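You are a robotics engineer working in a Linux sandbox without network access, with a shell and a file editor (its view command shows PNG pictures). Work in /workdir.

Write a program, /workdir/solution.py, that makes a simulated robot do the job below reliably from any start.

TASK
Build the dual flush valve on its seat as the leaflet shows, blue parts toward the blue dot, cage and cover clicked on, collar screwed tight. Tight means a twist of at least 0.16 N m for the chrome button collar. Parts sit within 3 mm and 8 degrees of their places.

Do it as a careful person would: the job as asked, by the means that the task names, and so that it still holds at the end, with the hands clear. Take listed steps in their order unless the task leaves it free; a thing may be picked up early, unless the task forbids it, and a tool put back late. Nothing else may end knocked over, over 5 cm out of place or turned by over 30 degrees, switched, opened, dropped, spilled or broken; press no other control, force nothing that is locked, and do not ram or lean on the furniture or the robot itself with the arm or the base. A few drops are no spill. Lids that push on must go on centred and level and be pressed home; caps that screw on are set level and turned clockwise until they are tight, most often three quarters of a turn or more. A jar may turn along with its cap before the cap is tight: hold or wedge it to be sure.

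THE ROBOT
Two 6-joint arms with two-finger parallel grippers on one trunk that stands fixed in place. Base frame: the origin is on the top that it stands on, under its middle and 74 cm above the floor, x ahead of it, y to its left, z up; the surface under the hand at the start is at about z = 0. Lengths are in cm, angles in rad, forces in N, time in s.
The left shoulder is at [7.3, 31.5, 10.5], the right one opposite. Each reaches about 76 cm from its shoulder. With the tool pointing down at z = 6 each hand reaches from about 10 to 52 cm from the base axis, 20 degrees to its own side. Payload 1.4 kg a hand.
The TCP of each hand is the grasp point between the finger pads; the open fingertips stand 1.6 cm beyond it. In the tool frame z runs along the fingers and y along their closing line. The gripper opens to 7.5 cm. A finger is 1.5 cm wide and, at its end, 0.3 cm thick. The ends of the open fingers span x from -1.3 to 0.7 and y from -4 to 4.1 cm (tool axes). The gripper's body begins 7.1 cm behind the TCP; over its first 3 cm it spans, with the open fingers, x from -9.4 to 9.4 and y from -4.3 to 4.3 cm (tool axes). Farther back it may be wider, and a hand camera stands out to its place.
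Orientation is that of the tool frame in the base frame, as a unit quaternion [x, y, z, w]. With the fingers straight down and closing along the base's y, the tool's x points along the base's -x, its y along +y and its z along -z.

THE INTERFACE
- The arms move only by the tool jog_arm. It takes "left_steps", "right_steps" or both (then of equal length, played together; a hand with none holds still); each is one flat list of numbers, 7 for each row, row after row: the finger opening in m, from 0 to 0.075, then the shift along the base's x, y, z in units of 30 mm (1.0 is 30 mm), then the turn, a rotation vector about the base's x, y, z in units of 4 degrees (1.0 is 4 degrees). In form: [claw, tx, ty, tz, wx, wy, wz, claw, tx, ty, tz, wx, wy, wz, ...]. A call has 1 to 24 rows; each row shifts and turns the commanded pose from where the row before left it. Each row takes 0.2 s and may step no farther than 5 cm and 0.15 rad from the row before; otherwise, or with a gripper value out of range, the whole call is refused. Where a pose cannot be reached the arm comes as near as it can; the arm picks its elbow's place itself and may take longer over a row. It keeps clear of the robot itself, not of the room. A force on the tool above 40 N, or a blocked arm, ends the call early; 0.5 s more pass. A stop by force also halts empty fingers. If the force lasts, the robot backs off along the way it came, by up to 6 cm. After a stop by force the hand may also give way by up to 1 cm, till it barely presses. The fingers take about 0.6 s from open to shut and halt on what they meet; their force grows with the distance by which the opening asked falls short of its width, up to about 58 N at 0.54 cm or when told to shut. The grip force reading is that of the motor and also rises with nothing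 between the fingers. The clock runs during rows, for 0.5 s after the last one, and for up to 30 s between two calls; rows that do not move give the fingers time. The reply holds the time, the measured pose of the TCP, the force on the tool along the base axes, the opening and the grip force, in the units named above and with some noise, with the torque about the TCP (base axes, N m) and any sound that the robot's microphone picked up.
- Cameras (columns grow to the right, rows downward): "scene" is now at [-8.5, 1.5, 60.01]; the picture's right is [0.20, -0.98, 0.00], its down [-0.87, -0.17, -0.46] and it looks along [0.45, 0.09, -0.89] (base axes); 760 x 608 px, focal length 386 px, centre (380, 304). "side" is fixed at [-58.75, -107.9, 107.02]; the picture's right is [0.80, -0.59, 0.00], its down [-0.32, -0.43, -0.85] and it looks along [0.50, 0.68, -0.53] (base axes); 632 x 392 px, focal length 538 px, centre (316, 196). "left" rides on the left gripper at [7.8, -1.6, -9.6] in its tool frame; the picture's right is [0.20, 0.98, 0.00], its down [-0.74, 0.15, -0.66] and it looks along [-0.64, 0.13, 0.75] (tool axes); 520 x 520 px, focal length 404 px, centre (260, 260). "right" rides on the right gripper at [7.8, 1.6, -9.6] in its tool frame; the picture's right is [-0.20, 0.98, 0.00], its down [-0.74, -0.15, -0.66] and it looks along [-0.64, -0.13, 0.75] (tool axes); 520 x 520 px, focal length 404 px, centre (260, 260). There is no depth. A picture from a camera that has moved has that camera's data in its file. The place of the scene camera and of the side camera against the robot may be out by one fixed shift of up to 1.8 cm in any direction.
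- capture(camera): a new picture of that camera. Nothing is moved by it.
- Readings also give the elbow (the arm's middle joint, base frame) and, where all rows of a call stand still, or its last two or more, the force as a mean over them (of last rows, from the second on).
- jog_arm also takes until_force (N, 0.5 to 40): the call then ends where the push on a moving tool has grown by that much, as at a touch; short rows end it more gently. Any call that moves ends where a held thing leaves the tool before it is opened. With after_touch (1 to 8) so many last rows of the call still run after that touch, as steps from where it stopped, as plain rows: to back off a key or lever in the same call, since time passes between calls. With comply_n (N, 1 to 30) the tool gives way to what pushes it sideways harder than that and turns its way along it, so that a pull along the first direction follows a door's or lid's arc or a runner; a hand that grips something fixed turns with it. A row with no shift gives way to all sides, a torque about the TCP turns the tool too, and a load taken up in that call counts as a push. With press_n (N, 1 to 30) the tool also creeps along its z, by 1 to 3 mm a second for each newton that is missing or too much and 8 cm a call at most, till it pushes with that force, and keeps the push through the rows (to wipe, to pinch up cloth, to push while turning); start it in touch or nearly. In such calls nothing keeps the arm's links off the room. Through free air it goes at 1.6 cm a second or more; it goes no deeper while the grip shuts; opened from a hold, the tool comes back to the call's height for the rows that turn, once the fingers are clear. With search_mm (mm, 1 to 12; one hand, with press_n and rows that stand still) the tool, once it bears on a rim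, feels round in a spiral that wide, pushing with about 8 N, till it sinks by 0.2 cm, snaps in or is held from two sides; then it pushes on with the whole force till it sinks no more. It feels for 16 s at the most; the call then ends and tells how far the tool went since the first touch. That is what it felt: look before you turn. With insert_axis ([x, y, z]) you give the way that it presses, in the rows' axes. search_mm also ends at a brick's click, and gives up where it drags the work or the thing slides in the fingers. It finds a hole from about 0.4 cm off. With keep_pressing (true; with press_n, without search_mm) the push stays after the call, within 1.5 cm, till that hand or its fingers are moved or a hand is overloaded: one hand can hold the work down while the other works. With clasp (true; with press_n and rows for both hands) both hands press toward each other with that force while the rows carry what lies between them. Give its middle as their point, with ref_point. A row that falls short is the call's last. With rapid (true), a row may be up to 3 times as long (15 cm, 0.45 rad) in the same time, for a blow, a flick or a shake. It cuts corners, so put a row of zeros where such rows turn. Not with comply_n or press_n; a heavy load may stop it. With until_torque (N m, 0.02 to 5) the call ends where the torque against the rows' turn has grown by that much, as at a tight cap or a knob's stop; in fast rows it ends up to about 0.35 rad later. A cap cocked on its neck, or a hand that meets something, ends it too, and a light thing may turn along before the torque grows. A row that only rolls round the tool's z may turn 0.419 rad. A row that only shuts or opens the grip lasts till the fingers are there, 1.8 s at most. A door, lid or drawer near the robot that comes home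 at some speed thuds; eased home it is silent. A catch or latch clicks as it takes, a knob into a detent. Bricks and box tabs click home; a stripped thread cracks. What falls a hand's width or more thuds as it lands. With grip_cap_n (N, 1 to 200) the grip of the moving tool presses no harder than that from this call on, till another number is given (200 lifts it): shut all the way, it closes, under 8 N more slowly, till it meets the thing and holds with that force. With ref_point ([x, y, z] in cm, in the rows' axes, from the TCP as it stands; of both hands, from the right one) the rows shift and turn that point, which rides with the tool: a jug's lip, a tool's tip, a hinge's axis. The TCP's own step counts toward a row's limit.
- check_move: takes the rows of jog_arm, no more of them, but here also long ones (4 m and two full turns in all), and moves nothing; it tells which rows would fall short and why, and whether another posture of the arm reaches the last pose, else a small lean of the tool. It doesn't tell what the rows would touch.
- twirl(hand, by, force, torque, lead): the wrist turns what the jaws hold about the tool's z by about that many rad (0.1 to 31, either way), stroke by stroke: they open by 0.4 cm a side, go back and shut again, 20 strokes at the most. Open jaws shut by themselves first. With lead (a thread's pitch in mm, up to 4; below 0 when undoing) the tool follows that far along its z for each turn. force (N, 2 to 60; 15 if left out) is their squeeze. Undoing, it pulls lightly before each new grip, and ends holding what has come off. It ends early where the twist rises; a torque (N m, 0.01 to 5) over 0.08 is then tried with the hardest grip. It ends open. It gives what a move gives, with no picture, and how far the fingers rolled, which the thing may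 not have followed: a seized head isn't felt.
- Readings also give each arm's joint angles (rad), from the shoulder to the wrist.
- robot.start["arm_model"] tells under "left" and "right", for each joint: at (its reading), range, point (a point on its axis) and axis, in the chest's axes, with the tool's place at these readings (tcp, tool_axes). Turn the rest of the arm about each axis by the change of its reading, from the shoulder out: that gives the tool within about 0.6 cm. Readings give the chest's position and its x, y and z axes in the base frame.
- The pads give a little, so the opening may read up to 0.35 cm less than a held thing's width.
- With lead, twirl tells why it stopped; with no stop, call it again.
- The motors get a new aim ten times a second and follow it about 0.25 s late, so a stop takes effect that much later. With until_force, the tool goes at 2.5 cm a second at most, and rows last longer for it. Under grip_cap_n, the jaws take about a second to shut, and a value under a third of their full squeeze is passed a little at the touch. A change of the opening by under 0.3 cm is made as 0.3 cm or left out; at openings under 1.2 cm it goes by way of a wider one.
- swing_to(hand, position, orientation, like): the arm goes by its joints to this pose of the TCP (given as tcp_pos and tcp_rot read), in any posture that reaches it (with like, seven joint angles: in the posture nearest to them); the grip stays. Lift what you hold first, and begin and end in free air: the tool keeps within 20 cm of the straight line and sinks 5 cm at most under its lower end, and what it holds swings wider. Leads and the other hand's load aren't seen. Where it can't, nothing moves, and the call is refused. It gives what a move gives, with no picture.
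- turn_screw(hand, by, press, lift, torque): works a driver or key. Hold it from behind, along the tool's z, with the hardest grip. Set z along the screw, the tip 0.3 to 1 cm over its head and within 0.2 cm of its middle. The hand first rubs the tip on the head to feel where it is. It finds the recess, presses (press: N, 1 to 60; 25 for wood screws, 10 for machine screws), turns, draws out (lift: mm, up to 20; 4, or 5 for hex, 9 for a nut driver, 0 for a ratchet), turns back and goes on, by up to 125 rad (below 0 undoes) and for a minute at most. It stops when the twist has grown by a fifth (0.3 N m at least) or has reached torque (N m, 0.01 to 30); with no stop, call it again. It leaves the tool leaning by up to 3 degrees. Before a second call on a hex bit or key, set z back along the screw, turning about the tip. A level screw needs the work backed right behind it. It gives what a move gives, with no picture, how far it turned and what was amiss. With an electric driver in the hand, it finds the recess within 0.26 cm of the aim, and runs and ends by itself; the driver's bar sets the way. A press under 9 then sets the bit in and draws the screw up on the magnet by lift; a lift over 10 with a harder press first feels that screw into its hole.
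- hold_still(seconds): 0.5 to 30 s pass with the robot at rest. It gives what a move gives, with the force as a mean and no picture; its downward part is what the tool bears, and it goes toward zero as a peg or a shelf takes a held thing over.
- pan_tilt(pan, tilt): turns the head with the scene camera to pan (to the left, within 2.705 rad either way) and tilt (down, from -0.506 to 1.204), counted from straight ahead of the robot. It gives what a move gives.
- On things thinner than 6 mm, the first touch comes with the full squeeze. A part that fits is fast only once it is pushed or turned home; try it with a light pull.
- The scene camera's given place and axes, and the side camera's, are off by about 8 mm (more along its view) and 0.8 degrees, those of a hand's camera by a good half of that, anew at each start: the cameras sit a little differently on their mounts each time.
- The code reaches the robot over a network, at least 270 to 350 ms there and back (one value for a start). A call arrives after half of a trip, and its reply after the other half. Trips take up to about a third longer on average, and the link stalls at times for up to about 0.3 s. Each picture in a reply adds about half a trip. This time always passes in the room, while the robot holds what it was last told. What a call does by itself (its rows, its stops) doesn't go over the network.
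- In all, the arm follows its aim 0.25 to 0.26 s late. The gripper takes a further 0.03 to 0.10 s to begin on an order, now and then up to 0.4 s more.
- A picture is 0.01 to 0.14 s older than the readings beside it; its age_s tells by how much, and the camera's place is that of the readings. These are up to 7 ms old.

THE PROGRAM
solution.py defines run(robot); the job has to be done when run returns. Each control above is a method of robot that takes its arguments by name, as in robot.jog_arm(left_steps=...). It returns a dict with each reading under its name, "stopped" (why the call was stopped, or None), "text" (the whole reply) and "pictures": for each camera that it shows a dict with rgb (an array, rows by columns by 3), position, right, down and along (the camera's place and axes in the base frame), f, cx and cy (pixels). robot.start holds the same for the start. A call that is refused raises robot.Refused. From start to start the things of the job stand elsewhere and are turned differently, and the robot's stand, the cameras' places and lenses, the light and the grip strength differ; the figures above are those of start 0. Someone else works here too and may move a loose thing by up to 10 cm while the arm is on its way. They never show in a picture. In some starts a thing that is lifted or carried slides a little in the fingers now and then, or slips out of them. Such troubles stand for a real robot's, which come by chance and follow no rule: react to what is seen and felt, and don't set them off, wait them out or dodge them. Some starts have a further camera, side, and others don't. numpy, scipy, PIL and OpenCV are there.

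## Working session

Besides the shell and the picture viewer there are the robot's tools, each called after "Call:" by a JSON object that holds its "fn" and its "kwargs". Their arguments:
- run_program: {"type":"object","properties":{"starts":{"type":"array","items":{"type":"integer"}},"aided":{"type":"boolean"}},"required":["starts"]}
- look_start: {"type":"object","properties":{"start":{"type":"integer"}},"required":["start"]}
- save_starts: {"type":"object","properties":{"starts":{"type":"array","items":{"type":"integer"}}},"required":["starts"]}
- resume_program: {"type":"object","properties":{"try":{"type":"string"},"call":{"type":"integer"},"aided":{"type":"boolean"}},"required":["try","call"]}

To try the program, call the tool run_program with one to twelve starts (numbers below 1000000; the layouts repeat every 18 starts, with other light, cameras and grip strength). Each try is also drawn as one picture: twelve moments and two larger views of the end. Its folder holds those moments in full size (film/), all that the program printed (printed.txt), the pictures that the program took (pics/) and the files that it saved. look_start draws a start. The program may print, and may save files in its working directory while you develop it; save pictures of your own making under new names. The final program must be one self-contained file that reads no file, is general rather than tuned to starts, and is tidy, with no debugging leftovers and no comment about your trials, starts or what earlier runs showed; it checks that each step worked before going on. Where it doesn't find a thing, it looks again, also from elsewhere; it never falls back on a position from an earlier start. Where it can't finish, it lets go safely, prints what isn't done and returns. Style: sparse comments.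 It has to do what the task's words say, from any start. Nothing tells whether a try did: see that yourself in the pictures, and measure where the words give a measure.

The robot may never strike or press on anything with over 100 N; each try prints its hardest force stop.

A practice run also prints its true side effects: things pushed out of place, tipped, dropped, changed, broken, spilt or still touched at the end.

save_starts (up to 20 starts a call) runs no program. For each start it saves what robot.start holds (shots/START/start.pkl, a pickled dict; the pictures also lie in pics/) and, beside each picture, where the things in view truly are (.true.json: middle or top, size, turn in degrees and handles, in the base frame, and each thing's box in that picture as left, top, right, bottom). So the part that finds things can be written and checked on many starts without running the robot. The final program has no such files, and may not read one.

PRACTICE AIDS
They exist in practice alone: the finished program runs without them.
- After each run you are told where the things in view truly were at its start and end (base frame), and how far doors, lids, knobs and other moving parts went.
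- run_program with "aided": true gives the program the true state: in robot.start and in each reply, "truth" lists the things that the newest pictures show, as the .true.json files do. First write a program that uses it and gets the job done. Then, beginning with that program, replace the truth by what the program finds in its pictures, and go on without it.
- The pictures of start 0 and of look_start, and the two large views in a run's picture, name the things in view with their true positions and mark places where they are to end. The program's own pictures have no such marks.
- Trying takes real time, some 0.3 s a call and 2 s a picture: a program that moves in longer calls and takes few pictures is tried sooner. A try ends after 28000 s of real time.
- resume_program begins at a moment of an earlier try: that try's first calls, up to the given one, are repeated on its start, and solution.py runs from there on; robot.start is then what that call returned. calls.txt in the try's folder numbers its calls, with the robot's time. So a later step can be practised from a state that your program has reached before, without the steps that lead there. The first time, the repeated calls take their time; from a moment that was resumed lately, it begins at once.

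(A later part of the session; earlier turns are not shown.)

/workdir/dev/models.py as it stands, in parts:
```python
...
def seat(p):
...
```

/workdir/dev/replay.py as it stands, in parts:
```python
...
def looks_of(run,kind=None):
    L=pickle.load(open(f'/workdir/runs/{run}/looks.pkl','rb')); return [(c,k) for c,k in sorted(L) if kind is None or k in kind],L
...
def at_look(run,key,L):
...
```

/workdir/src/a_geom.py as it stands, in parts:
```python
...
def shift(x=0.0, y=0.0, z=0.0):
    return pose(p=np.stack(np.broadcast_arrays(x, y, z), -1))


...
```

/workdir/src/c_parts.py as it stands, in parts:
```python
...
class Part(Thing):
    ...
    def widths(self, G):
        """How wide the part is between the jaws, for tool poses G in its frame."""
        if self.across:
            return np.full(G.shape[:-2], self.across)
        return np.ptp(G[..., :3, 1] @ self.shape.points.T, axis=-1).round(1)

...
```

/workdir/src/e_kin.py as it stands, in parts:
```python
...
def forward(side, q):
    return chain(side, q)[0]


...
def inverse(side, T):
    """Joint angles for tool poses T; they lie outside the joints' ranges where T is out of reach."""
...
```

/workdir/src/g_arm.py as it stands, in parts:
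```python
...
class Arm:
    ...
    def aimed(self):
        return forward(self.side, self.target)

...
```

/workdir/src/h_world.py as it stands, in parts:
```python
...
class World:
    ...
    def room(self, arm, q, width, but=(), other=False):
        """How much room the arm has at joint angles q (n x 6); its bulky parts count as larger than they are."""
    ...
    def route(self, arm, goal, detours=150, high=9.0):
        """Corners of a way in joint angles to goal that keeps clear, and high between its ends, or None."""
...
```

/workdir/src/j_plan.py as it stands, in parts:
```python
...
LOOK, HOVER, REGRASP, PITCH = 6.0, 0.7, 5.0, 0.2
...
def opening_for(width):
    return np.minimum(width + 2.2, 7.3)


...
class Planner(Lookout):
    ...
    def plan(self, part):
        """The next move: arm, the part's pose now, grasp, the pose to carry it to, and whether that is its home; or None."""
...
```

Call:
{"fn": "run_program", "kwargs": {"starts": [27,28,29,30,31,32]}}

```text
start 27: the program ran to its end; ended at 1646 s after 631 calls; force stops 0; side effects: none; picture: runs/043_start27/film.png
truly, at the start (base frame, cm): red valve washer middle [16.5, 1.4, 0.5], turned -171.0 degrees; grey lift tube middle [21.6, 9.3, 3.9], turned -5.0 degrees; blue float middle [11.0, 17.1, 2.1], turned -142.0 degrees; green float middle [20.2, -37.9, 1.3], turned -73.0 degrees; blue dotted button middle [41.7, 15.5, 1.1], turned 85.0 degrees; green push rod middle [27.3, -33.8, 2.5], turned -90.0 degrees; green dotted button middle [48.5, -17.0, 1.1], turned 171.0 degrees; valve cage middle [43.3, -31.4, 3.1], turned 3.0 degrees; grey valve cover middle [43.7, 22.0, 1.2], turned 175.0 degrees; chrome button collar middle [16.3, -13.2, 1.7], turned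 44.0 degrees; valve leaflet middle [63.2, -5.0, 13.3], turned -86.0 degrees
truly, at the end (base frame, cm): red valve washer middle [33.3, -8.2, 2.9], turned 160.0 degrees; grey lift tube middle [33.3, -8.2, 6.7], turned -35.0 degrees; blue float middle [33.3, -3.2, 7.5], turned -133.0 degrees; green float middle [33.4, -13.2, 6.7], turned 80.0 degrees; blue dotted button middle [33.2, -7.3, 15.8], turned 89.0 degrees; green dotted button middle [33.3, -9.3, 15.8], turned -92.0 degrees; valve cage middle [33.3, -8.2, 7.6], turned -90.0 degrees; grey valve cover middle [33.3, -8.2, 12.4], turned 90.0 degrees; chrome button collar middle [33.3, -8.2, 13.8], turned 48.0 degrees
Trying again: the jaws did not close on the blue float
Trying again: the blue float is not where it was seen
Trying again: the blue float is not where it was seen
Trying again: the blue float was not found
The valve is built.

start 28: the program ran to its end; ended at 1718 s after 656 calls; force stops 0; side effects: none; picture: runs/043_start28/film.png
truly, at the start (base frame, cm): red valve washer middle [25.2, 13.3, 0.5], turned 123.0 degrees; grey lift tube middle [14.2, 15.2, 3.9], turned 76.0 degrees; blue float middle [21.3, 23.2, 2.1], turned -125.0 degrees; green float middle [30.2, -32.0, 1.3], turned -85.0 degrees; blue dotted button middle [43.8, 16.3, 1.1], turned -6.0 degrees; green push rod middle [27.3, -23.8, 2.5], turned -90.0 degrees; green dotted button middle [38.1, -20.4, 1.1], turned -8.0 degrees; valve cage middle [13.7, -4.0, 3.1], turned -136.0 degrees; grey valve cover middle [38.7, 35.2, 1.2], turned 153.0 degrees; chrome button collar middle [30.0, -12.3, 1.7], turned -173.0 degrees; valve leaflet middle [59.1, -5.3, 13.3], turned -93.0 degrees
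truly, at the end (base frame, cm): red valve washer middle [33.4, 1.8, 2.9], turned 93.0 degrees; grey lift tube middle [44.9, -8.6, 1.6], turned -116.0 degrees; blue float middle [47.6, 14.3, 3.2], turned 178.0 degrees; green float middle [37.6, 14.2, 3.2], turned 1.0 degrees; blue dotted button middle [48.1, 19.6, 1.1], turned -22.0 degrees; green dotted button middle [38.1, -20.4, 1.1], turned -8.0 degrees; valve cage middle [42.6, 14.6, 3.3], turned 176.0 degrees; grey valve cover middle [42.9, 19.4, 3.0], turned -4.0 degrees; chrome button collar middle [43.0, 20.8, 2.9], turned -158.0 degrees
Trying again: the jaws did not close on the washer
Trying again: the right arm stopped short (out of reach)
Trying again: the blue button is not where it was seen
Trying again: the blue button is not where it was seen
Trying again: no grasp brings the blue button to its place
Trying again: the blue button is not where it was seen
Trying again: no grasp brings the blue button to its place
Trying again: no grasp brings the blue button to its place
Trying again: the blue button is not where it was seen
Trying again: no grasp brings the blue button to its place
Stopped: gave up on the blue button. Not fitted: blue button, green button.

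start 29: the program ran to its end; ended at 1650 s after 635 calls; force stops 0; side effects: none; picture: runs/043_start29/film.png
truly, at the start (base frame, cm): red valve washer middle [17.1, -21.6, 0.5], turned 47.0 degrees; grey lift tube middle [39.5, -2.9, 3.9], turned -136.0 degrees; blue float middle [41.7, 5.8, 2.1], turned 84.0 degrees; green float middle [36.7, -61.5, 1.3], turned -98.0 degrees; blue push rod middle [27.3, -49.6, 2.5], turned -90.0 degrees; blue dotted button middle [22.8, -11.5, 1.1], turned 138.0 degrees; green push rod middle [27.3, -53.8, 2.5], turned -90.0 degrees; green dotted button middle [43.0, -55.6, 1.1], turned 78.0 degrees; valve cage middle [13.0, -47.5, 3.1], turned -44.0 degrees; grey valve cover middle [12.5, -3.4, 1.2], turned 61.0 degrees; chrome button collar middle [37.1, -42.0, 1.7], turned -17.0 degrees
truly, at the end (base frame, cm): red valve washer middle [33.3, -28.2, 2.9], turned 43.0 degrees; grey lift tube middle [30.2, -22.9, 3.6], turned 64.0 degrees; blue float middle [27.7, -15.6, 2.4], turned 31.0 degrees; green float middle [20.5, -22.5, 4.6], turned -114.0 degrees; blue push rod middle [16.2, -13.4, 0.7], turned -148.0 degrees; blue dotted button middle [33.4, -27.0, 4.5], turned 90.0 degrees; green push rod middle [17.2, -12.6, 0.3], turned 2.0 degrees; green dotted button middle [43.0, -55.6, 1.1], turned 78.0 degrees; valve cage middle [25.5, -19.9, 3.8], turned -125.0 degrees; grey valve cover middle [21.0, -17.1, 3.0], turned -125.0 degrees; chrome button collar middle [19.9, -16.3, 2.9], turned 68.0 degrees
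Trying again: the jaws did not close on the green push rod
Trying again: the right arm stopped short (stopped in row 13 (right hand): the held thing left the tool; the commanded pose is now the measured one)
Trying again: the blue button is not where it was seen
Trying again: the blue button is not on the valve
Trying again: no grasp brings the blue button to its place
Trying again: no grasp brings the blue button to its place
Trying again: no grasp brings the blue button to its place
Trying again: no grasp brings the blue button to its place
Trying again: no grasp brings the blue button to its place
Stopped: gave up on the blue button. Not fitted: blue button, green button.

start 30: the program ran to its end; ended at 1921 s after 802 calls; force stops 0; side effects: none; picture: runs/043_start30/film.png
truly, at the start (base frame, cm): red valve washer middle [43.3, 23.5, 0.5], turned 72.0 degrees; grey lift tube middle [32.9, 22.4, 3.9], turned 112.0 degrees; blue float middle [45.5, 9.0, 2.1], turned -3.0 degrees; green float middle [27.7, -7.8, 1.3], turned 147.0 degrees; blue push rod middle [27.3, -19.6, 2.5], turned -90.0 degrees; blue dotted button middle [19.3, 5.0, 1.1], turned 83.0 degrees; green push rod middle [27.3, -23.8, 2.5], turned -90.0 degrees; green dotted button middle [15.9, -15.1, 1.1], turned -106.0 degrees; valve cage middle [39.8, -19.8, 3.1], turned 142.0 degrees; grey valve cover middle [38.9, 34.7, 1.2], turned 127.0 degrees; chrome button collar middle [20.0, -3.6, 1.7], turned 56.0 degrees; valve leaflet middle [62.5, 7.1, 13.3], turned -96.0 degrees
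truly, at the end (base frame, cm): red valve washer middle [33.3, 1.8, 2.9], turned 39.0 degrees; grey lift tube middle [33.3, 1.7, 6.7], turned 82.0 degrees; blue float middle [33.3, 6.8, 7.5], turned -50.0 degrees; green float middle [33.3, -3.2, 6.7], turned 162.0 degrees; blue push rod middle [33.3, 2.7, 14.0], turned -56.0 degrees; blue dotted button middle [33.3, 2.6, 15.8], turned 90.0 degrees; green push rod middle [33.3, 0.8, 14.0], turned -12.0 degrees; green dotted button middle [15.9, -15.1, 1.1], turned -106.0 degrees; valve cage middle [33.3, 1.8, 7.6], turned -90.0 degrees; grey valve cover middle [33.3, 1.8, 12.4], turned 90.0 degrees; chrome button collar middle [33.3, 1.8, 13.8], turned 63.0 degrees
Trying again: the cage is not where it was seen
Trying again: the cage and cover are not both clicked on
Trying again: the cage and cover are not both clicked on
Trying again: the cage and cover are not both clicked on
Trying again: the cage and cover are not both clicked on
Trying again: the cage and cover are not both clicked on
Trying again: the cage and cover are not both clicked on
Trying again: the cage and cover are not both clicked on
Trying again: the cage and cover are not both clicked on
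Stopped: gave up on the blue button. Not fitted: green button.

start 31: the program ran to its end; ended at 1437 s after 555 calls; force stops 0; side effects: none; picture: runs/043_start31/film.png
truly, at the start (base frame, cm): red valve washer middle [22.0, 2.4, 0.5], turned 131.0 degrees; grey lift tube middle [20.3, 10.1, 3.9], turned 5.0 degrees; blue float middle [47.7, 33.9, 2.1], turned 142.0 degrees; green float middle [45.9, -21.3, 1.3], turned 31.0 degrees; blue push rod middle [27.3, -19.6, 2.5], turned -90.0 degrees; blue dotted button middle [41.8, 19.7, 1.1], turned 168.0 degrees; green push rod middle [27.3, -23.8, 2.5], turned -90.0 degrees; green dotted button middle [57.5, -20.6, 1.1], turned 61.0 degrees; valve cage middle [13.9, -16.6, 3.1], turned 24.0 degrees; grey valve cover middle [30.0, 26.5, 1.2], turned 42.0 degrees; chrome button collar middle [35.5, -30.7, 1.7], turned 11.0 degrees; valve leaflet middle [58.8, 6.3, 13.3], turned -85.0 degrees
truly, at the end (base frame, cm): red valve washer middle [33.2, 1.8, 2.9], turned 150.0 degrees; grey lift tube middle [33.2, 1.8, 6.7], turned 22.0 degrees; blue float middle [33.4, 6.8, 7.5], turned 64.0 degrees; green float middle [33.3, -3.2, 6.7], turned 112.0 degrees; blue push rod middle [33.3, 2.8, 14.0], turned -59.0 degrees; blue dotted button middle [33.2, 2.8, 15.8], turned 90.0 degrees; green dotted button middle [33.3, 0.7, 15.8], turned -90.0 degrees; valve cage middle [33.3, 1.8, 7.6], turned -90.0 degrees; grey valve cover middle [33.3, 1.8, 12.4], turned 90.0 degrees; chrome button collar middle [33.3, 1.8, 13.8], turned 58.0 degrees
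Trying again: the green button is not to be seen in the fingers
The valve is built.

start 32: the program ran to its end; ended at 1494 s after 558 calls; force stops 0; side effects: none; picture: runs/043_start32/film.png
truly, at the start (base frame, cm): red valve washer middle [33.4, -2.6, 0.5], turned 0.0 degrees; grey lift tube middle [41.4, 39.6, 3.9], turned -12.0 degrees; blue float middle [19.1, 17.8, 2.1], turned 89.0 degrees; green float middle [45.1, -18.9, 1.3], turned 133.0 degrees; blue push rod middle [27.3, -9.6, 2.5], turned -90.0 degrees; blue dotted button middle [23.0, 7.8, 1.1], turned -130.0 degrees; green push rod middle [27.3, -13.8, 2.5], turned -90.0 degrees; green dotted button middle [15.5, -2.7, 1.1], turned -163.0 degrees; valve cage middle [16.2, -15.3, 3.1], turned 174.0 degrees; grey valve cover middle [26.2, 32.5, 1.2], turned 91.0 degrees; chrome button collar middle [38.0, -10.6, 1.7], turned -32.0 degrees; valve leaflet middle [63.0, 14.6, 13.3], turned -102.0 degrees
truly, at the end (base frame, cm): red valve washer middle [33.3, 11.8, 2.9], turned 15.0 degrees; grey lift tube middle [33.3, 11.8, 6.7], turned -53.0 degrees; blue float middle [33.3, 16.8, 7.5], turned 27.0 degrees; green float middle [33.3, 6.8, 6.7], turned -155.0 degrees; blue push rod middle [33.3, 12.8, 14.0], turned -61.0 degrees; blue dotted button middle [33.3, 12.9, 15.8], turned 91.0 degrees; green push rod middle [33.3, 10.8, 14.0], turned -30.0 degrees; green dotted button middle [33.3, 10.8, 15.8], turned -91.0 degrees; valve cage middle [33.3, 11.8, 7.6], turned -90.0 degrees; grey valve cover middle [33.3, 11.8, 12.4], turned 90.0 degrees; chrome button collar middle [33.3, 11.8, 13.8], turned -48.0 degrees
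Trying again: the jaws did not close on the blue button
The valve is built.
```

```bash
cd /workdir && cat dev/lg.sh dev/sum.sh; for s in 28 29 30; do echo "#### $s"; grep -n "heard\|=====\|trouble" runs/043_start$s/log.txt | cut -c1-170 | head -70; done
```

```text
#!/bin/bash
# lg.sh run [from call]
grep -v "settle\|\] search" /workdir/runs/$1/log.txt | awk -v c=${2:-0} '{n=$1; gsub(/[][]/,"",n); if (n+0>=c || $1 !~ /^\[/) print}' | sed "s/np.float64//g; s/array//g; s/ M \[[^]]*\]//; s/, 'text': None//" | cut -c1-${3:-230}
#!/bin/bash
# sum.sh run-prefix : troubles, odd results and timing
for d in /workdir/runs/$1*; do echo "== $(basename $d) $(tail -1 $d/log.txt)"; grep "TROUBLE\|REPLY\|Error" $d/log.txt | grep -v "heard: snap'\]" | cut -c1-170 | head -${2:-14}
awk '/sunk/{n++} /result/{r++} /set down/{s++} /hover/{h++} END{print "   sunk",n,"results",r,"setdowns",s,"hovers",h}' $d/log.txt; grep "result.*button" $d/log.txt | tail -2; done
#### 28
7:[44] ===== washer 132s
35:[94] ===== lift tube 202s
56:[124] ===== cage 248s
101:[199]    REPLY None ['heard: snap']
105:[204] ===== blue float 376s
120:[225] ===== green float 418s
140:[254] ===== cover 473s
159:[280]    REPLY None ['heard: snap']
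163:[285] ===== blue push rod 530s
202:[341] ===== green push rod 631s
220:[367] ===== collar 685s
298:[495] ===== blue button 1004s
300:[496]    REPLY None ['heard: pop']
#### 29
14:[64] ===== washer 167s
35:[92] ===== lift tube 215s
56:[122] ===== cage 263s
108:[228]    REPLY None ['heard: snap']
112:[233] ===== blue float 467s
133:[269] ===== green float 525s
149:[292] ===== cover 559s
176:[328]    REPLY None ['heard: snap']
180:[333] ===== blue push rod 641s
196:[358] ===== green push rod 685s
219:[391] ===== collar 730s
297:[515] ===== blue button 1086s
299:[516]    REPLY stopped in row 13 (right hand): the held thing left the tool; the commanded pose is now the measured one ['heard: pop', 'stopped in row 13 (right hand)
302:[519]    REPLY None ['heard: pop']
331:[562]    REPLY None ['heard: thud']
#### 30
7:[47] ===== washer 144s
22:[70] ===== lift tube 181s
45:[99] ===== cage 222s
99:[199]    REPLY None ['heard: snap']
103:[204] ===== blue float 423s
117:[224] ===== green float 462s
138:[254] ===== cover 521s
155:[275]    REPLY None ['heard: snap']
159:[280] ===== blue push rod 563s
177:[308] ===== green push rod 643s
194:[331] ===== collar 678s
272:[459] ===== blue button 1023s
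274:[460]    REPLY None ['heard: pop']
```

```bash
cd /workdir && dev/lg.sh 043_start28 440 200 | head -60; tail -n +485 runs/043_start28/calls.txt | head -16 | cut -c1-250
```

```text
[440]   turn {'turned': 537} [1.1 -1.0 -1.1mm -0.8 0.2 0.8deg] F [ 0.7 -0.6  4.6] w 5.63
[441]   turn {'turned': 561} [0.4 -0.9 -1.5mm -0.9 0.5 0.4deg] F [-0.5 -0.3  3.7] w 5.63
[442]   turn {'turned': 585} [-0.5 -1.0 -1.3mm -0.8 0.7 1.0deg] F [-2.7  0.3  0.4] w 5.63
[443]   turn {'turned': 588} [-0.5 -0.9 -1.4mm -0.7 0.7 1.0deg] F [-2.1  1.5  0.5] w 5.63
[449]   turn {'turned': 612} [1.3 1.3 -1.1mm 0.1 -0.4 0.8deg] F [ 1.1 -2.3  4.3] w 5.62
[450]   turn {'turned': 636} [1.3 0.7 -1.0mm -0.4 -0.1 0.8deg] F [ 1.4 -2.7  4.6] w 5.62
[451]   turn {'turned': 660} [0.9 0.3 -1.2mm -0.6 0.0 1.0deg] F [ 2.3 -2.2  5.5] w 5.62
[452]   turn {'turned': 684} [0.7 -0.2 -1.4mm -0.8 0.2 1.2deg] F [-0.5 -0.5  0.9] w 5.62
[453]   turn {'turned': 708} [0.3 -0.4 -1.7mm -0.9 0.6 1.2deg] F [-1.3  0.2  0.5] w 5.62
[454]   turn {'turned': 732} [0.0 -0.0 -1.5mm -0.6 0.9 0.6deg] F [-3.5  0.6  1.4] w 5.62
[455]   turn {'turned': 735} [-0.2 0.0 -1.6mm -0.8 0.7 1.1deg] F [-3.  -0.3  1.7] w 5.62
[461]   turn {'turned': 759} [2.0 1.1 -0.9mm 0.1 -0.2 0.9deg] F [ 0.2 -2.   4.7] w 5.63
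[462]   turn {'turned': 783} [2.1 0.5 -1.0mm -0.4 -0.4 0.6deg] F [ 0.9 -2.4  5. ] w 5.63
[463]   turn {'turned': 807} [1.6 -0.4 -1.3mm -0.6 -0.1 1.1deg] F [ 0.8 -2.3  3.3] w 5.63
[464]   turn {'turned': 831} [1.1 -1.2 -1.3mm -0.8 0.1 1.1deg] F [-0.4  0.3  2.3] w 5.63
[465]   turn {'turned': 855} [0.5 -1.1 -1.4mm -1.0 0.6 0.9deg] F [-2.   0.4  1. ] w 5.63
[466]   turn {'turned': 879} [-0.2 -0.8 -1.4mm -0.5 0.8 0.5deg] F [-3.   0.8  0.4] w 5.63
[467]   turn {'turned': 882} [-0.3 -0.8 -1.4mm -0.5 0.9 0.5deg] F [-3.4  1.5  0.2] w 5.63
[473]   turn {'turned': 906} [2.1 1.1 -1.4mm 0.2 -0.4 1.1deg] F [ 0.3 -2.   2.5] w 5.6
[474]   turn {'turned': 930} [2.2 0.5 -1.4mm -0.1 -0.3 0.9deg] F [ 1.5 -3.3  3.3] w 5.6
[475]   turn {'turned': 954} [1.9 -0.6 -1.6mm -0.5 -0.1 0.8deg] F [ 0.6 -1.8  2.4] w 5.6
[476]   turn {'turned': 978} [1.2 -1.2 -1.7mm -0.8 0.2 1.0deg] F [-1.7  0.7  1.3] w 5.6
[477]   turn {'turned': 1002} [0.5 -1.2 -2.0mm -0.8 0.5 0.4deg] F [-2.1 -0.2  1.1] w 5.6
[478]   turn {'turned': 1026} [-0.3 -1.0 -2.0mm -0.6 0.8 0.7deg] F [-3.5  0.8  0.3] w 5.6
[479]   turn {'turned': 1029} [-0.4 -1.0 -1.9mm -0.6 0.8 0.4deg] F [-0.6 -0.4  2.4] w 5.6
[485]   turn {'turned': 1053} [1.7 1.2 -0.6mm 0.2 -0.2 1.1deg] F [ 1.3 -3.9  4.7] w 5.63
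[486]   turn {'turned': 1077} [1.6 0.5 -0.7mm -0.5 -0.2 1.4deg] F [ 0.8 -3.2  3.9] w 5.63
[487]   turn {'turned': 1101} [1.6 -0.3 -0.9mm -1.1 0.2 2.7deg] F [-0.2 -3.5  3.6] w 5.63
[488]   turn {'turned': 1107} [1.4 -0.4 -1.7mm -0.7 0.3 2.2deg] F [-1.8 -1.   1.3] w 5.6
[489]   turn {'turned': 1113} [2.5 -2.1 -1.5mm -0.9 0.3 3.0deg] F [-2.9 -0.9 -1. ] w 5.6
[490]   turn {'turned': 1119} [1.7 -1.8 -1.8mm -0.8 0.4 3.2deg] F [-2.7  0.3  0.9] w 5.63
[491]   turn {'turned': 1125} [1.2 -1.1 -1.7mm -0.7 0.4 2.7deg] F [-1.6 -1.3 -0.3] w 5.63
[495] placed collar own 0.53/244 base 0.60/99
[495]   result collar [-0.0 0.1 0.1mm -0.2 0.1 -0.0deg]
[495] ===== blue button 1004s
[495] plan blue button left cost 0.9+1.3 tilt 25 tcp z 3.21 at [43.51 16.88  0.  ]  []
[496]    REPLY None ['heard: pop']
[497] inspect blue button score 0.51 edges 0.66 119 moved [11.4 16.1 0.9mm 0.8 -0.3 -3.9deg] z 0.09
[497] plan blue button left cost 1.2+1.3 tilt 25 tcp z 3.21 at [44.65 18.49  0.09]  []
[499] inspect blue button score 0.35 edges 0.51 113 moved [20.2 15.5 1.3mm -1.0 -0.0 -15.5deg] z 0.22
[499] plan blue button left cost 0.5+7.0 tilt -5 tcp z 2.61 at [46.68 20.05  0.22]  [(([27., 41.]), (1.0))]
[501] inspect blue button score 0.20 edges 0.28 80 moved [-2.1 -1.9 3.8mm 0.3 0.1 1.3deg] z 0.60
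[501] TROUBLE the blue button is not where it was seen
[521] inspect blue button score 0.38 edges 0.32 86 moved [-2.3 93.4 -0.2mm 0.8 0.4 -71.5deg] z -0.01
[521] plan blue button left cost 3.0+1.2 tilt 30 tcp z 3.20 at [49.87 20.68 -0.01]  []
[523] inspect blue button score 0.24 edges 0.26 35 moved [110.0 -17.0 22.2mm 87.9 157.0 2.0deg] z 2.20
[523] TROUBLE the blue button is not where it was seen
[541] TROUBLE no grasp brings the blue button to its place
[559] plan blue button right cost 1.0+2.0 tilt 35 tcp z 3.17 at [48.63 -8.71  0.  ]  []
[562] inspect blue button score 0.21 edges 0.14 121 moved [-46.4 0.8 25.8mm 95.3 152.5 0.6deg] z 2.58
[562] TROUBLE the blue button is not where it was seen
[584] inspect blue button score 0.69 edges 0.57 52 moved [0.5 0.0 -0.7mm 5.8 -9.7 -1.2deg] z 2.00
[584] TROUBLE no grasp brings the blue button to its place
[606] inspect blue button score 0.40 edges 0.22 67 moved [-0.8 -1.7 0.4mm 6.0 3.5 1.1deg] z 2.24
[606] TROUBLE no grasp brings the blue button to its place
[625] plan blue button right cost 3.6+8.1 tilt 45 tcp z 3.08 at [48.33 11.41  0.  ]  [(([19.,  2.]), (1.0))]
[629] inspect blue button score 0.19 edges 0.12 72 moved [5.1 11.3 -1.2mm -0.1 0.0 22.9deg] z -0.12
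[629] TROUBLE the blue button is not where it was seen
[651] inspect blue button score 0.38 edges 0.20 69 moved [-8.2 8.5 -2.6mm 1.9 -5.6 4.0deg] z 1.95
[651] TROUBLE no grasp brings the blue button to its place
485 1266.8 s jog_arm
486 1271.1 s jog_arm
487 1275.4 s jog_arm
488 1277.3 s jog_arm
489 1279.2 s jog_arm
490 1281.0 s jog_arm
491 1282.9 s jog_arm
492 1284.8 s jog_arm
493 1286.3 s jog_arm
494 1288.2 s jog_arm
495 1288.5 s capture
496 1293.8 s jog_arm
497 1294.1 s capture
498 1297.5 s jog_arm
499 1297.8 s capture
500 1303.3 s jog_arm
```

```bash
cd /workdir && dev/lg.sh 043_start29 500 200 | head -30;  dev/lg.sh 043_start30 445 200 | head -50
```

```text
[500]   turn {'turned': 1026} [-0.7 0.4 0.5mm -0.1 0.7 0.6deg] F [-0.1  0.7  2.8] w 5.59
[506]   turn {'turned': 1050} [-0.9 -0.3 -0.1mm -0.4 -0.1 0.7deg] F [ 1.6 -0.6  2.5] w 5.66
[507]   turn {'turned': 1074} [-1.1 -0.3 0.0mm -0.5 0.1 1.4deg] F [ 2.4 -1.5  3.7] w 5.66
[508]   turn {'turned': 1080} [-1.2 -0.4 -0.1mm -0.3 0.1 1.7deg] F [ 1.2 -1.2  3.9] w 5.66
[509]   turn {'turned': 1086} [-1.5 -0.2 -0.1mm -0.4 -0.3 1.8deg] F [ 1.6 -2.2  3.8] w 5.66
[510]   turn {'turned': 1092} [-1.7 -0.3 -0.2mm -0.4 -0.2 2.5deg] F [ 2.2 -1.3  4.7] w 5.66
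[511]   turn {'turned': 1098} [1.0 0.6 -0.3mm -0.3 -0.6 2.2deg] F [ 2.5 -0.9  4.2] w 5.62
[515] placed collar own 0.48/262 base 0.65/179
[515]   result collar [0.2 0.0 -0.1mm 0.1 0.1 0.0deg]
[515] ===== blue button 1086s
[515] plan blue button right cost 0.6+0.5 tilt 20 tcp z 3.22 at [ 24.85 -12.17   0.  ]  []
[516]    REPLY stopped in row 13 (right hand): the held thing left the tool; the commanded pose is now the measured one ['heard: pop', 'stopped in row 13 (right hand): the held thing left the tool; th
[516] TROUBLE the right arm stopped short (stopped in row 13 (right hand): the held thing left the tool; the commanded pose is now the measured one)
[518] plan blue button right cost 3.4+0.7 tilt 15 tcp z 3.23 at [ 24.85 -12.17   0.  ]  []
[519]    REPLY None ['heard: pop']
[520] inspect blue button score 0.37 edges 0.38 92 moved [-10.4 12.3 -2.7mm 0.3 -0.6 9.5deg] z -0.27
[520] plan blue button right cost 3.1+0.6 tilt 25 tcp z 3.21 at [ 23.81 -10.94  -0.27]  []
[522] inspect blue button score 0.27 edges 0.31 81 moved [-1.8 -0.2 2.5mm -0.2 0.4 -11.0deg] z -0.01
[522] TROUBLE the blue button is not where it was seen
[532] plan blue button right cost 4.4+0.7 tilt 15 tcp z 3.23 at [ 23.59 -11.37   0.  ]  []
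[535] inspect blue button score 0.52 edges 0.51 95 moved [0.0 2.2 1.7mm 0.8 -0.5 -2.2deg] z 0.18
[538]   reach {} [-8.1 -7.1 -3.3mm -1.5 2.4 -0.2deg] F [-0.5  0.7  1.3] w 4.22
[541]   reach {} [-1.8 0.2 -1.3mm -0.0 0.5 -0.1deg] F [-0.8 -0.2  0.7] w 4.22
[542]   gripped {}  F [-0.17  0.38  0.67] w 1.92
[548] SLIP blue button 0.40 -> 0.41 [-1.1 0.1 0.6mm -0.1 2.2 1.2deg]
[548] held blue button own 0.55/74 0.54/34 base 0.02/189 0.01/45 grip [-0.2 0.0 0.3mm -0.3 -0.4 0.1deg] local [-2.2 0.3 1.6mm -0.1 -0.2 0.1deg]
[548]   hover blue button [4.0 2.8 16.8mm 0.9 1.7 -1.4deg]
[555] held blue button own 0.43/73 0.60/32 base 0.02/198 0.01/45 grip [0.6 0.2 -0.8mm -0.1 -0.1 0.2deg] local [1.6 0.9 0.5mm -0.3 0.4 -0.2deg]
[555]   hover blue button [-0.6 -0.4 -0.6mm 1.8 -0.9 1.8deg]
[558] held blue button own 0.42/72 0.55/38 base 0.01/192 0.01/45 grip [0.5 0.0 -0.8mm 0.3 0.1 0.2deg] local [0.1 0.2 -0.0mm -0.2 -0.1 0.1deg]
[450]   turn {'turned': 1074} [0.9 0.9 0.7mm -0.2 -0.1 0.8deg] F [ 0.3 -3.1  4.6] w 5.67
[451]   turn {'turned': 1098} [0.7 0.8 0.8mm -0.4 0.2 2.2deg] F [ 0.2 -2.   3.3] w 5.67
[452]   turn {'turned': 1104} [0.6 0.8 0.7mm -0.5 0.3 2.3deg] F [-0.4 -1.4  2.2] w 5.67
[453]   turn {'turned': 1110} [1.8 0.1 0.8mm -0.8 0.1 2.5deg] F [ 0.6 -2.7  4. ] w 5.64
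[454]   turn {'turned': 1116} [2.8 -1.0 0.7mm -0.7 -0.2 1.8deg] F [ 0.7 -2.9  2.3] w 5.55
[455]   turn {'turned': 1122} [2.8 -1.4 0.4mm -1.0 0.2 4.2deg] F [-0.5 -1.4  3.6] w 5.58
[459] placed collar own 0.52/245 base 0.71/151
[459]   result collar [-0.2 0.1 0.1mm -0.0 0.3 -0.0deg]
[459] ===== blue button 1023s
[459] plan blue button left cost 0.8+1.4 tilt 25 tcp z 3.21 at [18.46  4.01  0.  ]  []
[460]    REPLY None ['heard: pop']
[461] inspect blue button score 0.67 edges 0.72 83 moved [-3.9 -0.9 2.6mm 0.4 0.2 0.0deg] z 0.26
[464]   reach {} [0.6 0.3 -0.3mm 0.4 -0.3 0.4deg] F [-0.3 -0.6  1.3] w 4.19
[465]   gripped {}  F [-0.31  0.14  0.65] w 1.89
[471] SLIP blue button 0.31 -> 0.32 [-4.1 -0.1 7.5mm 0.7 -0.3 0.1deg]
[471] held blue button own 0.37/72 0.44/20 base 0.72/136 0.52/57 grip [3.2 -0.2 -4.1mm -0.2 -0.3 0.5deg] local [2.4 0.4 2.4mm -0.0 -0.0 0.1deg]
[471]   hover blue button [1.7 -1.5 15.1mm -0.5 -1.2 -0.7deg]
[475] held blue button own 0.49/83 0.57/35 base 0.71/182 0.54/58 grip [-0.1 0.1 0.2mm -0.0 0.6 -0.0deg] local [1.8 -0.9 2.6mm 0.1 -0.1 -0.1deg]
[475]   hover blue button [0.1 1.2 -2.7mm 0.4 1.8 -0.3deg]
[479] held blue button own 0.44/82 0.59/35 base 0.69/175 0.57/57 grip [-0.5 0.1 0.6mm 0.0 -0.1 -0.1deg] local [1.8 -0.8 2.7mm 0.1 0.0 -0.1deg]
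[479]   hover blue button [-0.1 0.1 -0.3mm -0.2 -0.5 -0.2deg]
[480]   sink {'rows': 8, 'gone': 1.86} [0.0 -1.7 -18.6mm -0.7 -0.8 0.1deg] F [ 2.32 -3.19  2.8 ] w 1.89
[481]   sink {'rows': 2, 'gone': 1.88} [0.0 -1.6 -18.8mm -0.9 -1.1 0.2deg] F [ 1.63 -1.97  4.48] w 1.89
[481]   sunk {'height': -0.01, 'release': 0.0, 'askew': 0.0}  F [ 1.63 -1.97  4.48] w 1.89
[486] placed blue button own 0.62/73 0.66/41 base 0.76/121 0.56/58
[486]   result blue button [-0.4 -1.3 0.3mm 3.8 -0.9 0.8deg]
[490]   pressed {'force': 8} [-0.8 0.8 -2.2mm 0.2 0.3 -0.1deg] F [ 0.01 -0.26  6.7 ] w 5.58
[491]   pressed {'force': 14} [-1.9 1.9 -3.3mm 0.3 0.8 -0.1deg] F [ 0.95 -1.37 13.27] w 5.58
[492]   pressed {'force': 20} [-3.0 2.3 -4.5mm 0.5 1.1 -0.3deg] F [-0.7  -0.58 15.72] w 5.58
[493]   pressed {'force': 26} [-4.5 3.0 -7.6mm 0.8 1.6 -0.3deg] F [ 0.55 -1.59 20.73] w 5.58
[494]   pressed {'force': 32} [-5.6 3.0 -13.0mm 1.4 2.4 -0.4deg] F [ 0.11 -1.97 23.1 ] w 5.61
[495]   pressed {'force': 37} [-6.1 2.7 -13.7mm 1.5 2.6 -0.6deg] F [ 2.46 -3.05 26.9 ] w 5.61
[502]   pressed {'force': 8} [-0.7 0.5 -1.7mm 0.0 0.4 0.1deg] F [ 1.49 -1.25  7.24] w 5.58
[503]   pressed {'force': 14} [-2.4 1.5 -3.6mm 0.4 0.9 0.1deg] F [ 0.3   0.02 11.17] w 5.58
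[504]   pressed {'force': 20} [-2.9 1.6 -4.7mm 0.3 1.2 0.0deg] F [ 1.34 -1.62 17.34] w 5.58
[505]   pressed {'force': 26} [-4.5 2.6 -7.3mm 0.8 1.7 -0.0deg] F [ 0.72 -0.81 20.44] w 5.58
[506]   pressed {'force': 32} [-5.1 2.1 -11.7mm 1.2 2.2 -0.2deg] F [ 1.9  -1.95 24.36] w 5.58
[507]   pressed {'force': 37} [-5.8 2.1 -12.4mm 1.3 2.4 -0.2deg] F [ 1.61 -2.59 28.1 ] w 5.58
[514]   pressed {'force': 8} [-0.6 0.4 -2.2mm 0.1 0.5 -0.0deg] F [0.37 0.37 7.99] w 5.61
[515]   pressed {'force': 14} [-2.5 1.3 -3.6mm 0.2 1.0 0.2deg] F [ 1.16  0.22 11.73] w 5.61
[516]   pressed {'force': 20} [-3.2 1.3 -4.9mm 0.3 1.3 -0.1deg] F [ 1.28 -1.42 18.34] w 5.61
[517]   pressed {'force': 26} [-4.4 2.4 -8.8mm 0.8 2.0 -0.2deg] F [ 0.3  -0.04 20.11] w 5.61
[518]   pressed {'force': 32} [-4.9 2.0 -11.9mm 1.1 2.4 -0.2deg] F [ 1.06 -0.72 24.59] w 5.61
[519]   pressed {'force': 37} [-5.2 2.0 -12.5mm 1.1 2.6 -0.3deg] F [ 1.3  -1.69 28.44] w 5.61
[522] TROUBLE the cage and cover are not both clicked on
[529]   pressed {'force': 8} [-0.9 0.2 -2.1mm 0.1 0.5 -0.2deg] F [ 1.44 -1.05  9.11] w 5.61
[530]   pressed {'force': 14} [-2.5 1.1 -3.4mm 0.2 0.9 -0.1deg] F [ 1.25 -0.51 12.77] w 5.58
[531]   pressed {'force': 20} [-3.4 1.4 -5.1mm 0.3 1.3 -0.3deg] F [ 1.07 -1.23 18.66] w 5.58
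[532]   pressed {'force': 26} [-4.7 2.2 -9.3mm 0.8 1.8 -0.3deg] F [ 0.47 -0.9  21.3 ] w 5.58
[533]   pressed {'force': 32} [-5.1 2.1 -11.8mm 1.1 2.3 -0.4deg] F [ 1.34 -1.64 25.43] w 5.58
```

```bash
cd /workdir && cat dev/debug.py && cat dev/replay.py
```

```text
# ================================================================ development only
import os, pickle, time, traceback
np.set_printoptions(precision=2, suppress=True, linewidth=200)
DEV = dict(n=0, calls=0, log=open("log.txt", "w"), t0=time.time(), job=None, truth={})
RESUME = None
STOP = None
FORGET = None


def say(*a):
    print(f"[{DEV['calls']}]", *a, file=DEV["log"], flush=True)


def six(d):
    return "[" + " ".join(f"{x * 10:.1f}" for x in d[:3]) + "mm " + " ".join(f"{x / DEG:.1f}" for x in d[3:]) + "deg]"


def overlay(view, edges):
    im = cv2.resize(view.rgb[:int(view.size[1]), :, ::-1], None, fx=1.5, fy=1.5, interpolation=cv2.INTER_CUBIC)
    for e in edges:
        if e.view is view and len(e.local):
            px = view.project(move(e.body.T, e.local))
            ok = (e.score * np.exp(-0.5 * e.misses() ** 2)).max(1) > 0.25 if hasattr(e, "score") else np.ones(len(px), bool)
            for p, o in zip(px, ok):
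                q = ((p + 0.5) * 1.5 - 0.5) * 16
                cv2.circle(im, (int(q[0]), int(q[1])), 14, (255, 0, 255) if o else (0, 255, 255), -1, cv2.LINE_AA, 4)
    return im


def save(tag, views, edges):
    name = f"o{DEV['calls']:04d}_{tag.replace(' ', '_')}.jpg"
    cv2.imwrite(name, np.hstack([overlay(v, edges) for v in views]), [cv2.IMWRITE_JPEG_QUALITY, 80])


def state_of(job):
    arms = [{k: v for k, v in vars(a).items() if k not in ("robot", "held")} | {"held": a.held and a.held.name} for a in job.arms]
    things = {t.name: {k: v for k, v in vars(t).items() if k in ("T", "doubt", "fitted", "not_at", "last_seen", "odds")} for t in job.things}
    return dict(arms=arms, things=things, head_error=job.head_error, clicks=job.robot.clicks)


def restore(job, s):
    names = {t.name: t for t in job.things}
    for t in job.things:
        vars(t).update(s["things"][t.name])
    for a, d in zip(job.arms, s["arms"]):
        vars(a).update(d)
        a.held = names.get(d["held"])
    job.head_error = s["head_error"]
    job.robot.clicks = s.get("clicks", sum(p.fitted and p.push > 0 for p in job.parts))
    for p in job.parts:
        if FORGET and FORGET in p.name: p.T = None
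        if p.fitted:
            p.T = p.spun_like(p.T, p.home())


def checkpoint(tag=""):
    if DEV["job"] is not None:
        DEV.setdefault("states", {})[DEV["calls"]] = pickle.dumps(state_of(DEV["job"]))


def note(tag, **k):
    part, arm = k.get("part"), k.get("arm")
    name = part.name if part else ""
    if tag == "calibrated":
        m = k["misfit"][:6 * len(k["sightings"])].reshape(-1, 6) * spread(0.08, 0.2)
        say(tag, len(k["sightings"]), "seat", k["x"][:3], (k["x"][3:].reshape(2, -1) * k["doubts"] * np.r_[[1e3] * 11, 10, 10, 10]).round().astype(int).tolist(), "rms", six(np.sqrt((m ** 2).mean(0))))
    elif tag == "begin":
        if part.fitted:
            return
        say("=====", name, f"{time.time() - DEV['t0']:.0f}s")
        checkpoint()
        if STOP and name == STOP:
            raise SystemExit
    elif tag == "plan":
        G = k["G"]
        say(tag, name, arm.name, "cost %.1f+%.1f" % k["cost"], "tilt %.0f" % (np.arctan2(-G[2, 0], -G[2, 2]) / DEG), "tcp z %.2f" % G[2, 3], "at", part.T[:3, 3],
            k.get("release", ""), [(T[:2, 3].round(), round(T[2, 2], 1)) for T in k.get("chain", [])])
    elif tag == "inspect":
        b = Body(part.shape, k["T"])
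        e = Edges(k["view"], b, k["bodies"] + [b])
        if len(e.local) > 3:
            e.search(2)
        say(tag, name, "score %.2f" % k["score"], "edges %.2f %.0f" % (e.support() if len(e.local) > 3 else (0, 0)), "moved", six(gap(part.T, part.spun_like(k["T"], part.T))), "z %.2f" % k["T"][2, 3])
        save("inspect " + name, [k["view"]], [e])
    elif tag in ("held", "placed"):
        sup = lambda f: " ".join("%.2f/%.0f" % e.support() for e in k["edges"] if f(e) and len(e.local) > 3)
        say(tag, name, "own", sup(lambda e: e.body is part), "base", sup(lambda e: e.body is part.base), *(("grip", six(k["moved"]), "local", six(k["local"])) if tag == "held" else ()))
        save(tag + " " + name, k["views"], k["edges"])
    elif tag == "slips":
        if k["best"] > k["first"] * 1.03 or k["best"] < 0.3:
            say("SLIP", name, "%.2f -> %.2f" % (k["first"], k["best"]), six(k["moved"]))
    elif tag == "trouble":
        say("TROUBLE", k["what"] if isinstance(k["what"], Trouble) else "\n".join(l for l in traceback.format_exc().splitlines() if not l.strip().startswith(("~", "^")))[-900:])
    elif tag in ("hover", "result"):
        say("  " + tag, name, six(k["off"]))
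    elif arm is not None:
        say("  " + tag, {a: b for a, b in k.items() if a not in ("arm", "miss", "part")}, six(k["miss"]) if "miss" in k else "", "F", arm.force, "M", arm.torque, "w", arm.width)
    else:
        say(tag, k)


class Spy:
    def __init__(self, robot):
        self.inner, self.start, self.Refused = robot, robot.start, robot.Refused

    def __getattr__(self, name):
        def call(**k):
            reply = getattr(self.inner, name)(**k)
            DEV["calls"] += 1
            if name == "jog_arm":
                DEV.setdefault("jogs", []).append((DEV["calls"], k, {a: b for a, b in reply.items() if a != "pictures"}))
            extra = [l for l in reply["text"].split("\n") if not l.startswith(("left_", "right_", "clock", "chest", "head pan", "left joints", "right joints"))]
            if name == "jog_arm" and (reply["stopped"] or any(w in reply["text"].lower() for w in ("reach", "heard"))):
                say("   REPLY", reply["stopped"], extra)
            for t in reply.get("truth") or []:
                DEV["truth"][t["name"]] = t
            return reply
        return call


real_run, real_init, real_survey = run, Job.__init__, Job.survey


def dev_init(self, robot):
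    if RESUME:
        robot.start = pickle.load(open(f"/workdir/runs/{RESUME[0]}/start.pkl", "rb"))
    pickle.dump(robot.start, open("start.pkl", "wb"))
    real_init(self, robot)
    DEV["job"] = self


def dev_survey(self):
    if RESUME:
        restore(self, pickle.loads(pickle.load(open(f"/workdir/runs/{RESUME[0]}/states.pkl", "rb"))[RESUME[1]]))
        DEV["calls"] = RESUME[1]
    else:
        real_survey(self)
        say("found", {t.name: None if t.T is None else t.middle()[:2].round(1).tolist() for t in self.things})
        DEV["found"] = 1
    return True


Job.__init__, Job.survey = dev_init, dev_survey


def hook(name):
    real = getattr(Job, name)

    def hooked(self, *a, **k):
        DEV.setdefault("looks", {})[DEV["calls"], name] = pickle.dumps((state_of(self), [[getattr(y, "name", None) for y in x] if isinstance(x, list) else None if isinstance(x, View) else getattr(x, "name", x) for x in a]))
        return real(self, *a, **k)
    setattr(Job, name, hooked)


for n in ("sight_held", "inspect", "sight_placed", "plan", "search"):
    hook(n)


def run(robot):
    try:
        real_run(Spy(robot))
    except SystemExit:
        checkpoint()
    except Exception:
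        say("\n".join(l for l in traceback.format_exc().splitlines() if not l.strip().startswith(("~", "^")))[-900:])
        print(traceback.format_exc().splitlines()[-1])
    finally:
        say("end", f"{time.time() - DEV['t0']:.0f}s")
        pickle.dump(DEV.get("states", {}), open("states.pkl", "wb"))
        pickle.dump(DEV.get("jogs", []), open("jogs.pkl", "wb"))
        pickle.dump(DEV.get("looks", {}), open("looks.pkl", "wb"))
"""Offline: restore a job state and serve stored pictures."""
exec(open('/workdir/dev/lib.py').read())
from PIL import Image
def load_pic(path):
    d=json.load(open(path[:-4]+'.json')); d['rgb']=np.array(Image.open(path).convert('RGB')); return d
class Fake:
    class Refused(Exception): pass
    def __init__(s,run): s.run=run; s.start=pickle.load(open(f'/workdir/runs/{run}/start.pkl','rb')); s.queue=[]
    def capture(s,camera):
        f=s.queue.pop(0); assert camera in f,(f,camera); return {'pictures':{camera:load_pic(f)},'text':''}
def restored(run,call=None):
    st=pickle.load(open(f'/workdir/runs/{run}/states.pkl','rb')); s=pickle.loads(st[call or max(st)])
    r=Fake(run); job=Job(r); names={t.name:t for t in job.things}
    for t in job.things: vars(t).update(s['things'][t.name])
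    for a,d in zip(job.arms,s['arms']): vars(a).update(d); a.held=names.get(d['held'])
    job.head_error=s['head_error']; return job,r
def pic_of(run,call):
    caps=[int(l.split()[0]) for l in open(f'/workdir/runs/{run}/calls.txt') if 'capture' in l]
    fs=sorted((f for f in glob.glob(f'/workdir/runs/{run}/pics/*.png') if not os.path.basename(f).startswith('000_')),key=lambda f:int(os.path.basename(f).split('_')[0]))
    return fs[len(fs)-len(caps)+caps.index(call)]
def looks_of(run,kind=None):
    L=pickle.load(open(f'/workdir/runs/{run}/looks.pkl','rb')); return [(c,k) for c,k in sorted(L) if kind is None or k in kind],L
_jobs={}
def at_look(run,key,L):
    s,args=pickle.loads(L[key])
    if run not in _jobs: r=Fake(run); _jobs[run]=Job(r),r
    job,r=_jobs[run]; names={t.name:t for t in job.things}|{a.name:a for a in job.arms}
    for t in job.things: vars(t).update(s['things'][t.name])
    for a,d in zip(job.arms,s['arms']): vars(a).update(d); a.held=names.get(d['held'])
    job.head_error=s['head_error']
    args=[[names[y] for y in x] if isinstance(x,list) else names.get(x,x) if isinstance(x,str) else x for x in args]
    r.queue=[]
    for c in (key[0]+1,key[0]+2):
        try: r.queue.append(pic_of(run,c))
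        except ValueError: break
    return job,args
```

```bash
cd /workdir/dev && cat > t28.py <<'E'
from replay import *
for run,call in (('043_start28',495),('043_start29',515),('043_start30',459)):
    keys,L=looks_of(run,['plan'])
    job,args=at_look(run,(call,'plan'),L)
    part=args[0]
    arm,T,G,goal,final=job.plan(part)
    part.T=T; arm.opening=opening_for(float(part.widths(G)))
    print(run,'plan arm',arm.name,[ (a.name,a.width,a.opening,a.aimed[:3,3].round(1)) for a in job.arms])
    g=inverse(arm.side,T@G@shift(z=-LOOK))
    way=job.route(arm,g,0) or job.route(arm,g)
    print(len(way))
    pts=[arm.target]+way
    q=np.linspace(pts[0],pts[1],81)[:30]
    print('steps',int(np.abs(pts[1]-pts[0]).max()/0.05)+3)
    at=forward(arm.side,q)[:,:3,3]
    print(np.c_[at-job.seat.T[:3,3],job.room(arm,q,arm.opening),job.room(arm,q,arm.width)][:20].T)
    jogs=pickle.load(open(f'../runs/{run}/jogs.pkl','rb'))
    for c,k,r in jogs:
        if call-3<=c<=call+1: print(c,[x for x in k if 'steps' in x],len(k.get('left_steps',k.get('right_steps')))//7,np.round(k.get('left_steps',k.get('right_steps'))[0]*100,1),r['left_tcp_pos'],r['right_tcp_pos'])
E
python3 t28.py
```

```text
043_start28 plan arm left [('left', 6.32, np.float64(4.2), array([34.3,  2.2, 17.3])), ('right', 1.31, 1.2799999999999998, array([  0.6, -60.8,  28.5]))]
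2
steps 4
[[ 0.14  0.13  0.11  0.09  0.08  0.06  0.05  0.03  0.01 -0.   -0.02 -0.04 -0.05 -0.07 -0.09 -0.1  -0.12 -0.14 -0.15 -0.17]
 [ 0.17  0.19  0.2   0.22  0.23  0.25  0.26  0.28  0.29  0.31  0.32  0.34  0.35  0.37  0.38  0.4   0.42  0.43  0.45  0.46]
 [17.26 17.3  17.35 17.4  17.45 17.5  17.54 17.59 17.64 17.69 17.73 17.78 17.83 17.88 17.92 17.97 18.02 18.07 18.11 18.16]
 [-0.14 -0.09 -0.05  0.    0.05  0.1   0.15  0.2   0.24  0.29  0.34  0.39  0.43  0.48  0.53  0.58  0.62  0.67  0.72  0.77]
 [ 0.14  0.15  0.17  0.19  0.22  0.26  0.29  0.33  0.37  0.41  0.45  0.5   0.54  0.59  0.63  0.68  0.72  0.77  0.82  0.86]]
492 ['left_steps'] 5 0.0 [33.79, 1.75, 15.24] [0.66, -59.58, 27.68]
493 ['left_steps'] 2 6.3 [33.8, 1.77, 15.24] [0.66, -59.58, 27.68]
494 ['left_steps'] 5 6.3 [33.79, 1.81, 16.92] [0.66, -59.58, 27.68]
496 ['left_steps'] 16 4.2 [43.19, 17.89, 8.91] [0.66, -59.58, 27.68]
043_start29 plan arm right [('left', 7.25, 7.5, array([ 0.6, 60.8, 28.5])), ('right', 6.33, np.float64(4.2), array([ 34.7, -28.3,  17.4]))]
2
steps 5
[[-0.29 -0.27 -0.26 -0.24 -0.22 -0.21 -0.19 -0.18 -0.16 -0.15 -0.14 -0.12 -0.11 -0.1  -0.08 -0.07 -0.06 -0.04 -0.03 -0.02]
 [-0.11 -0.11 -0.11 -0.11 -0.11 -0.11 -0.11 -0.11 -0.11 -0.11 -0.1  -0.1  -0.1  -0.1  -0.1  -0.1  -0.1  -0.1  -0.1  -0.1 ]
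 [17.36 17.44 17.52 17.6  17.68 17.76 17.84 17.92 17.99 18.07 18.15 18.23 18.31 18.39 18.47 18.55 18.63 18.71 18.79 18.87]
 [-0.1  -0.02  0.06  0.14  0.21  0.29  0.37  0.45  0.53  0.6   0.68  0.76  0.84  0.92  1.    1.07  1.15  1.21  1.26  1.32]
 [ 0.28  0.29  0.31  0.34  0.38  0.43  0.49  0.55  0.61  0.68  0.74  0.81  0.88  0.96  1.03  1.1   1.18  1.25  1.33  1.4 ]]
512 ['right_steps'] 5 0.0 [1.5, 59.86, 27.89] [33.07, -28.29, 14.62]
513 ['right_steps'] 2 6.3 [1.5, 59.86, 27.89] [33.02, -28.28, 14.6]
514 ['right_steps'] 5 6.3 [1.5, 59.86, 27.89] [33.01, -28.3, 16.41]
516 ['right_steps'] 15 4.2 [1.52, 59.86, 27.89] [28.98, -14.23, 13.89]
043_start30 plan arm left [('left', 6.29, np.float64(4.2), array([32.8,  2.1, 17.3])), ('right', 1.3, 1.2799999999999998, array([  0.6, -60.8,  28.5]))]
2
steps 5
[[ 0.14  0.12  0.1   0.08  0.06  0.04  0.02  0.   -0.02 -0.04 -0.06 -0.08 -0.1  -0.12 -0.14 -0.16 -0.18 -0.2  -0.22 -0.25]
 [ 0.12  0.14  0.16  0.18  0.2   0.22  0.25  0.27  0.29  0.31  0.33  0.35  0.37  0.4   0.42  0.44  0.46  0.48  0.51  0.53]
 [17.32 17.37 17.42 17.47 17.52 17.57 17.62 17.67 17.72 17.77 17.82 17.87 17.92 17.97 18.02 18.07 18.12 18.16 18.21 18.26]
 [-0.12 -0.07 -0.02  0.03  0.08  0.13  0.18  0.23  0.28  0.33  0.38  0.43  0.48  0.53  0.58  0.63  0.68  0.73  0.78  0.83]
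 [ 0.17  0.18  0.2   0.22  0.25  0.29  0.32  0.36  0.4   0.45  0.49  0.54  0.58  0.63  0.67  0.72  0.77  0.82  0.86  0.91]]
456 ['left_steps'] 6 0.0 [33.17, 0.74, 16.01] [0.56, -61.1, 27.84]
457 ['left_steps'] 2 6.3 [33.17, 0.73, 16.01] [0.56, -61.1, 27.84]
458 ['left_steps'] 5 6.3 [33.23, 0.68, 18.0] [0.56, -61.1, 27.84]
460 ['left_steps'] 16 4.2 [15.69, 3.81, 9.26] [0.56, -61.1, 27.84]
```

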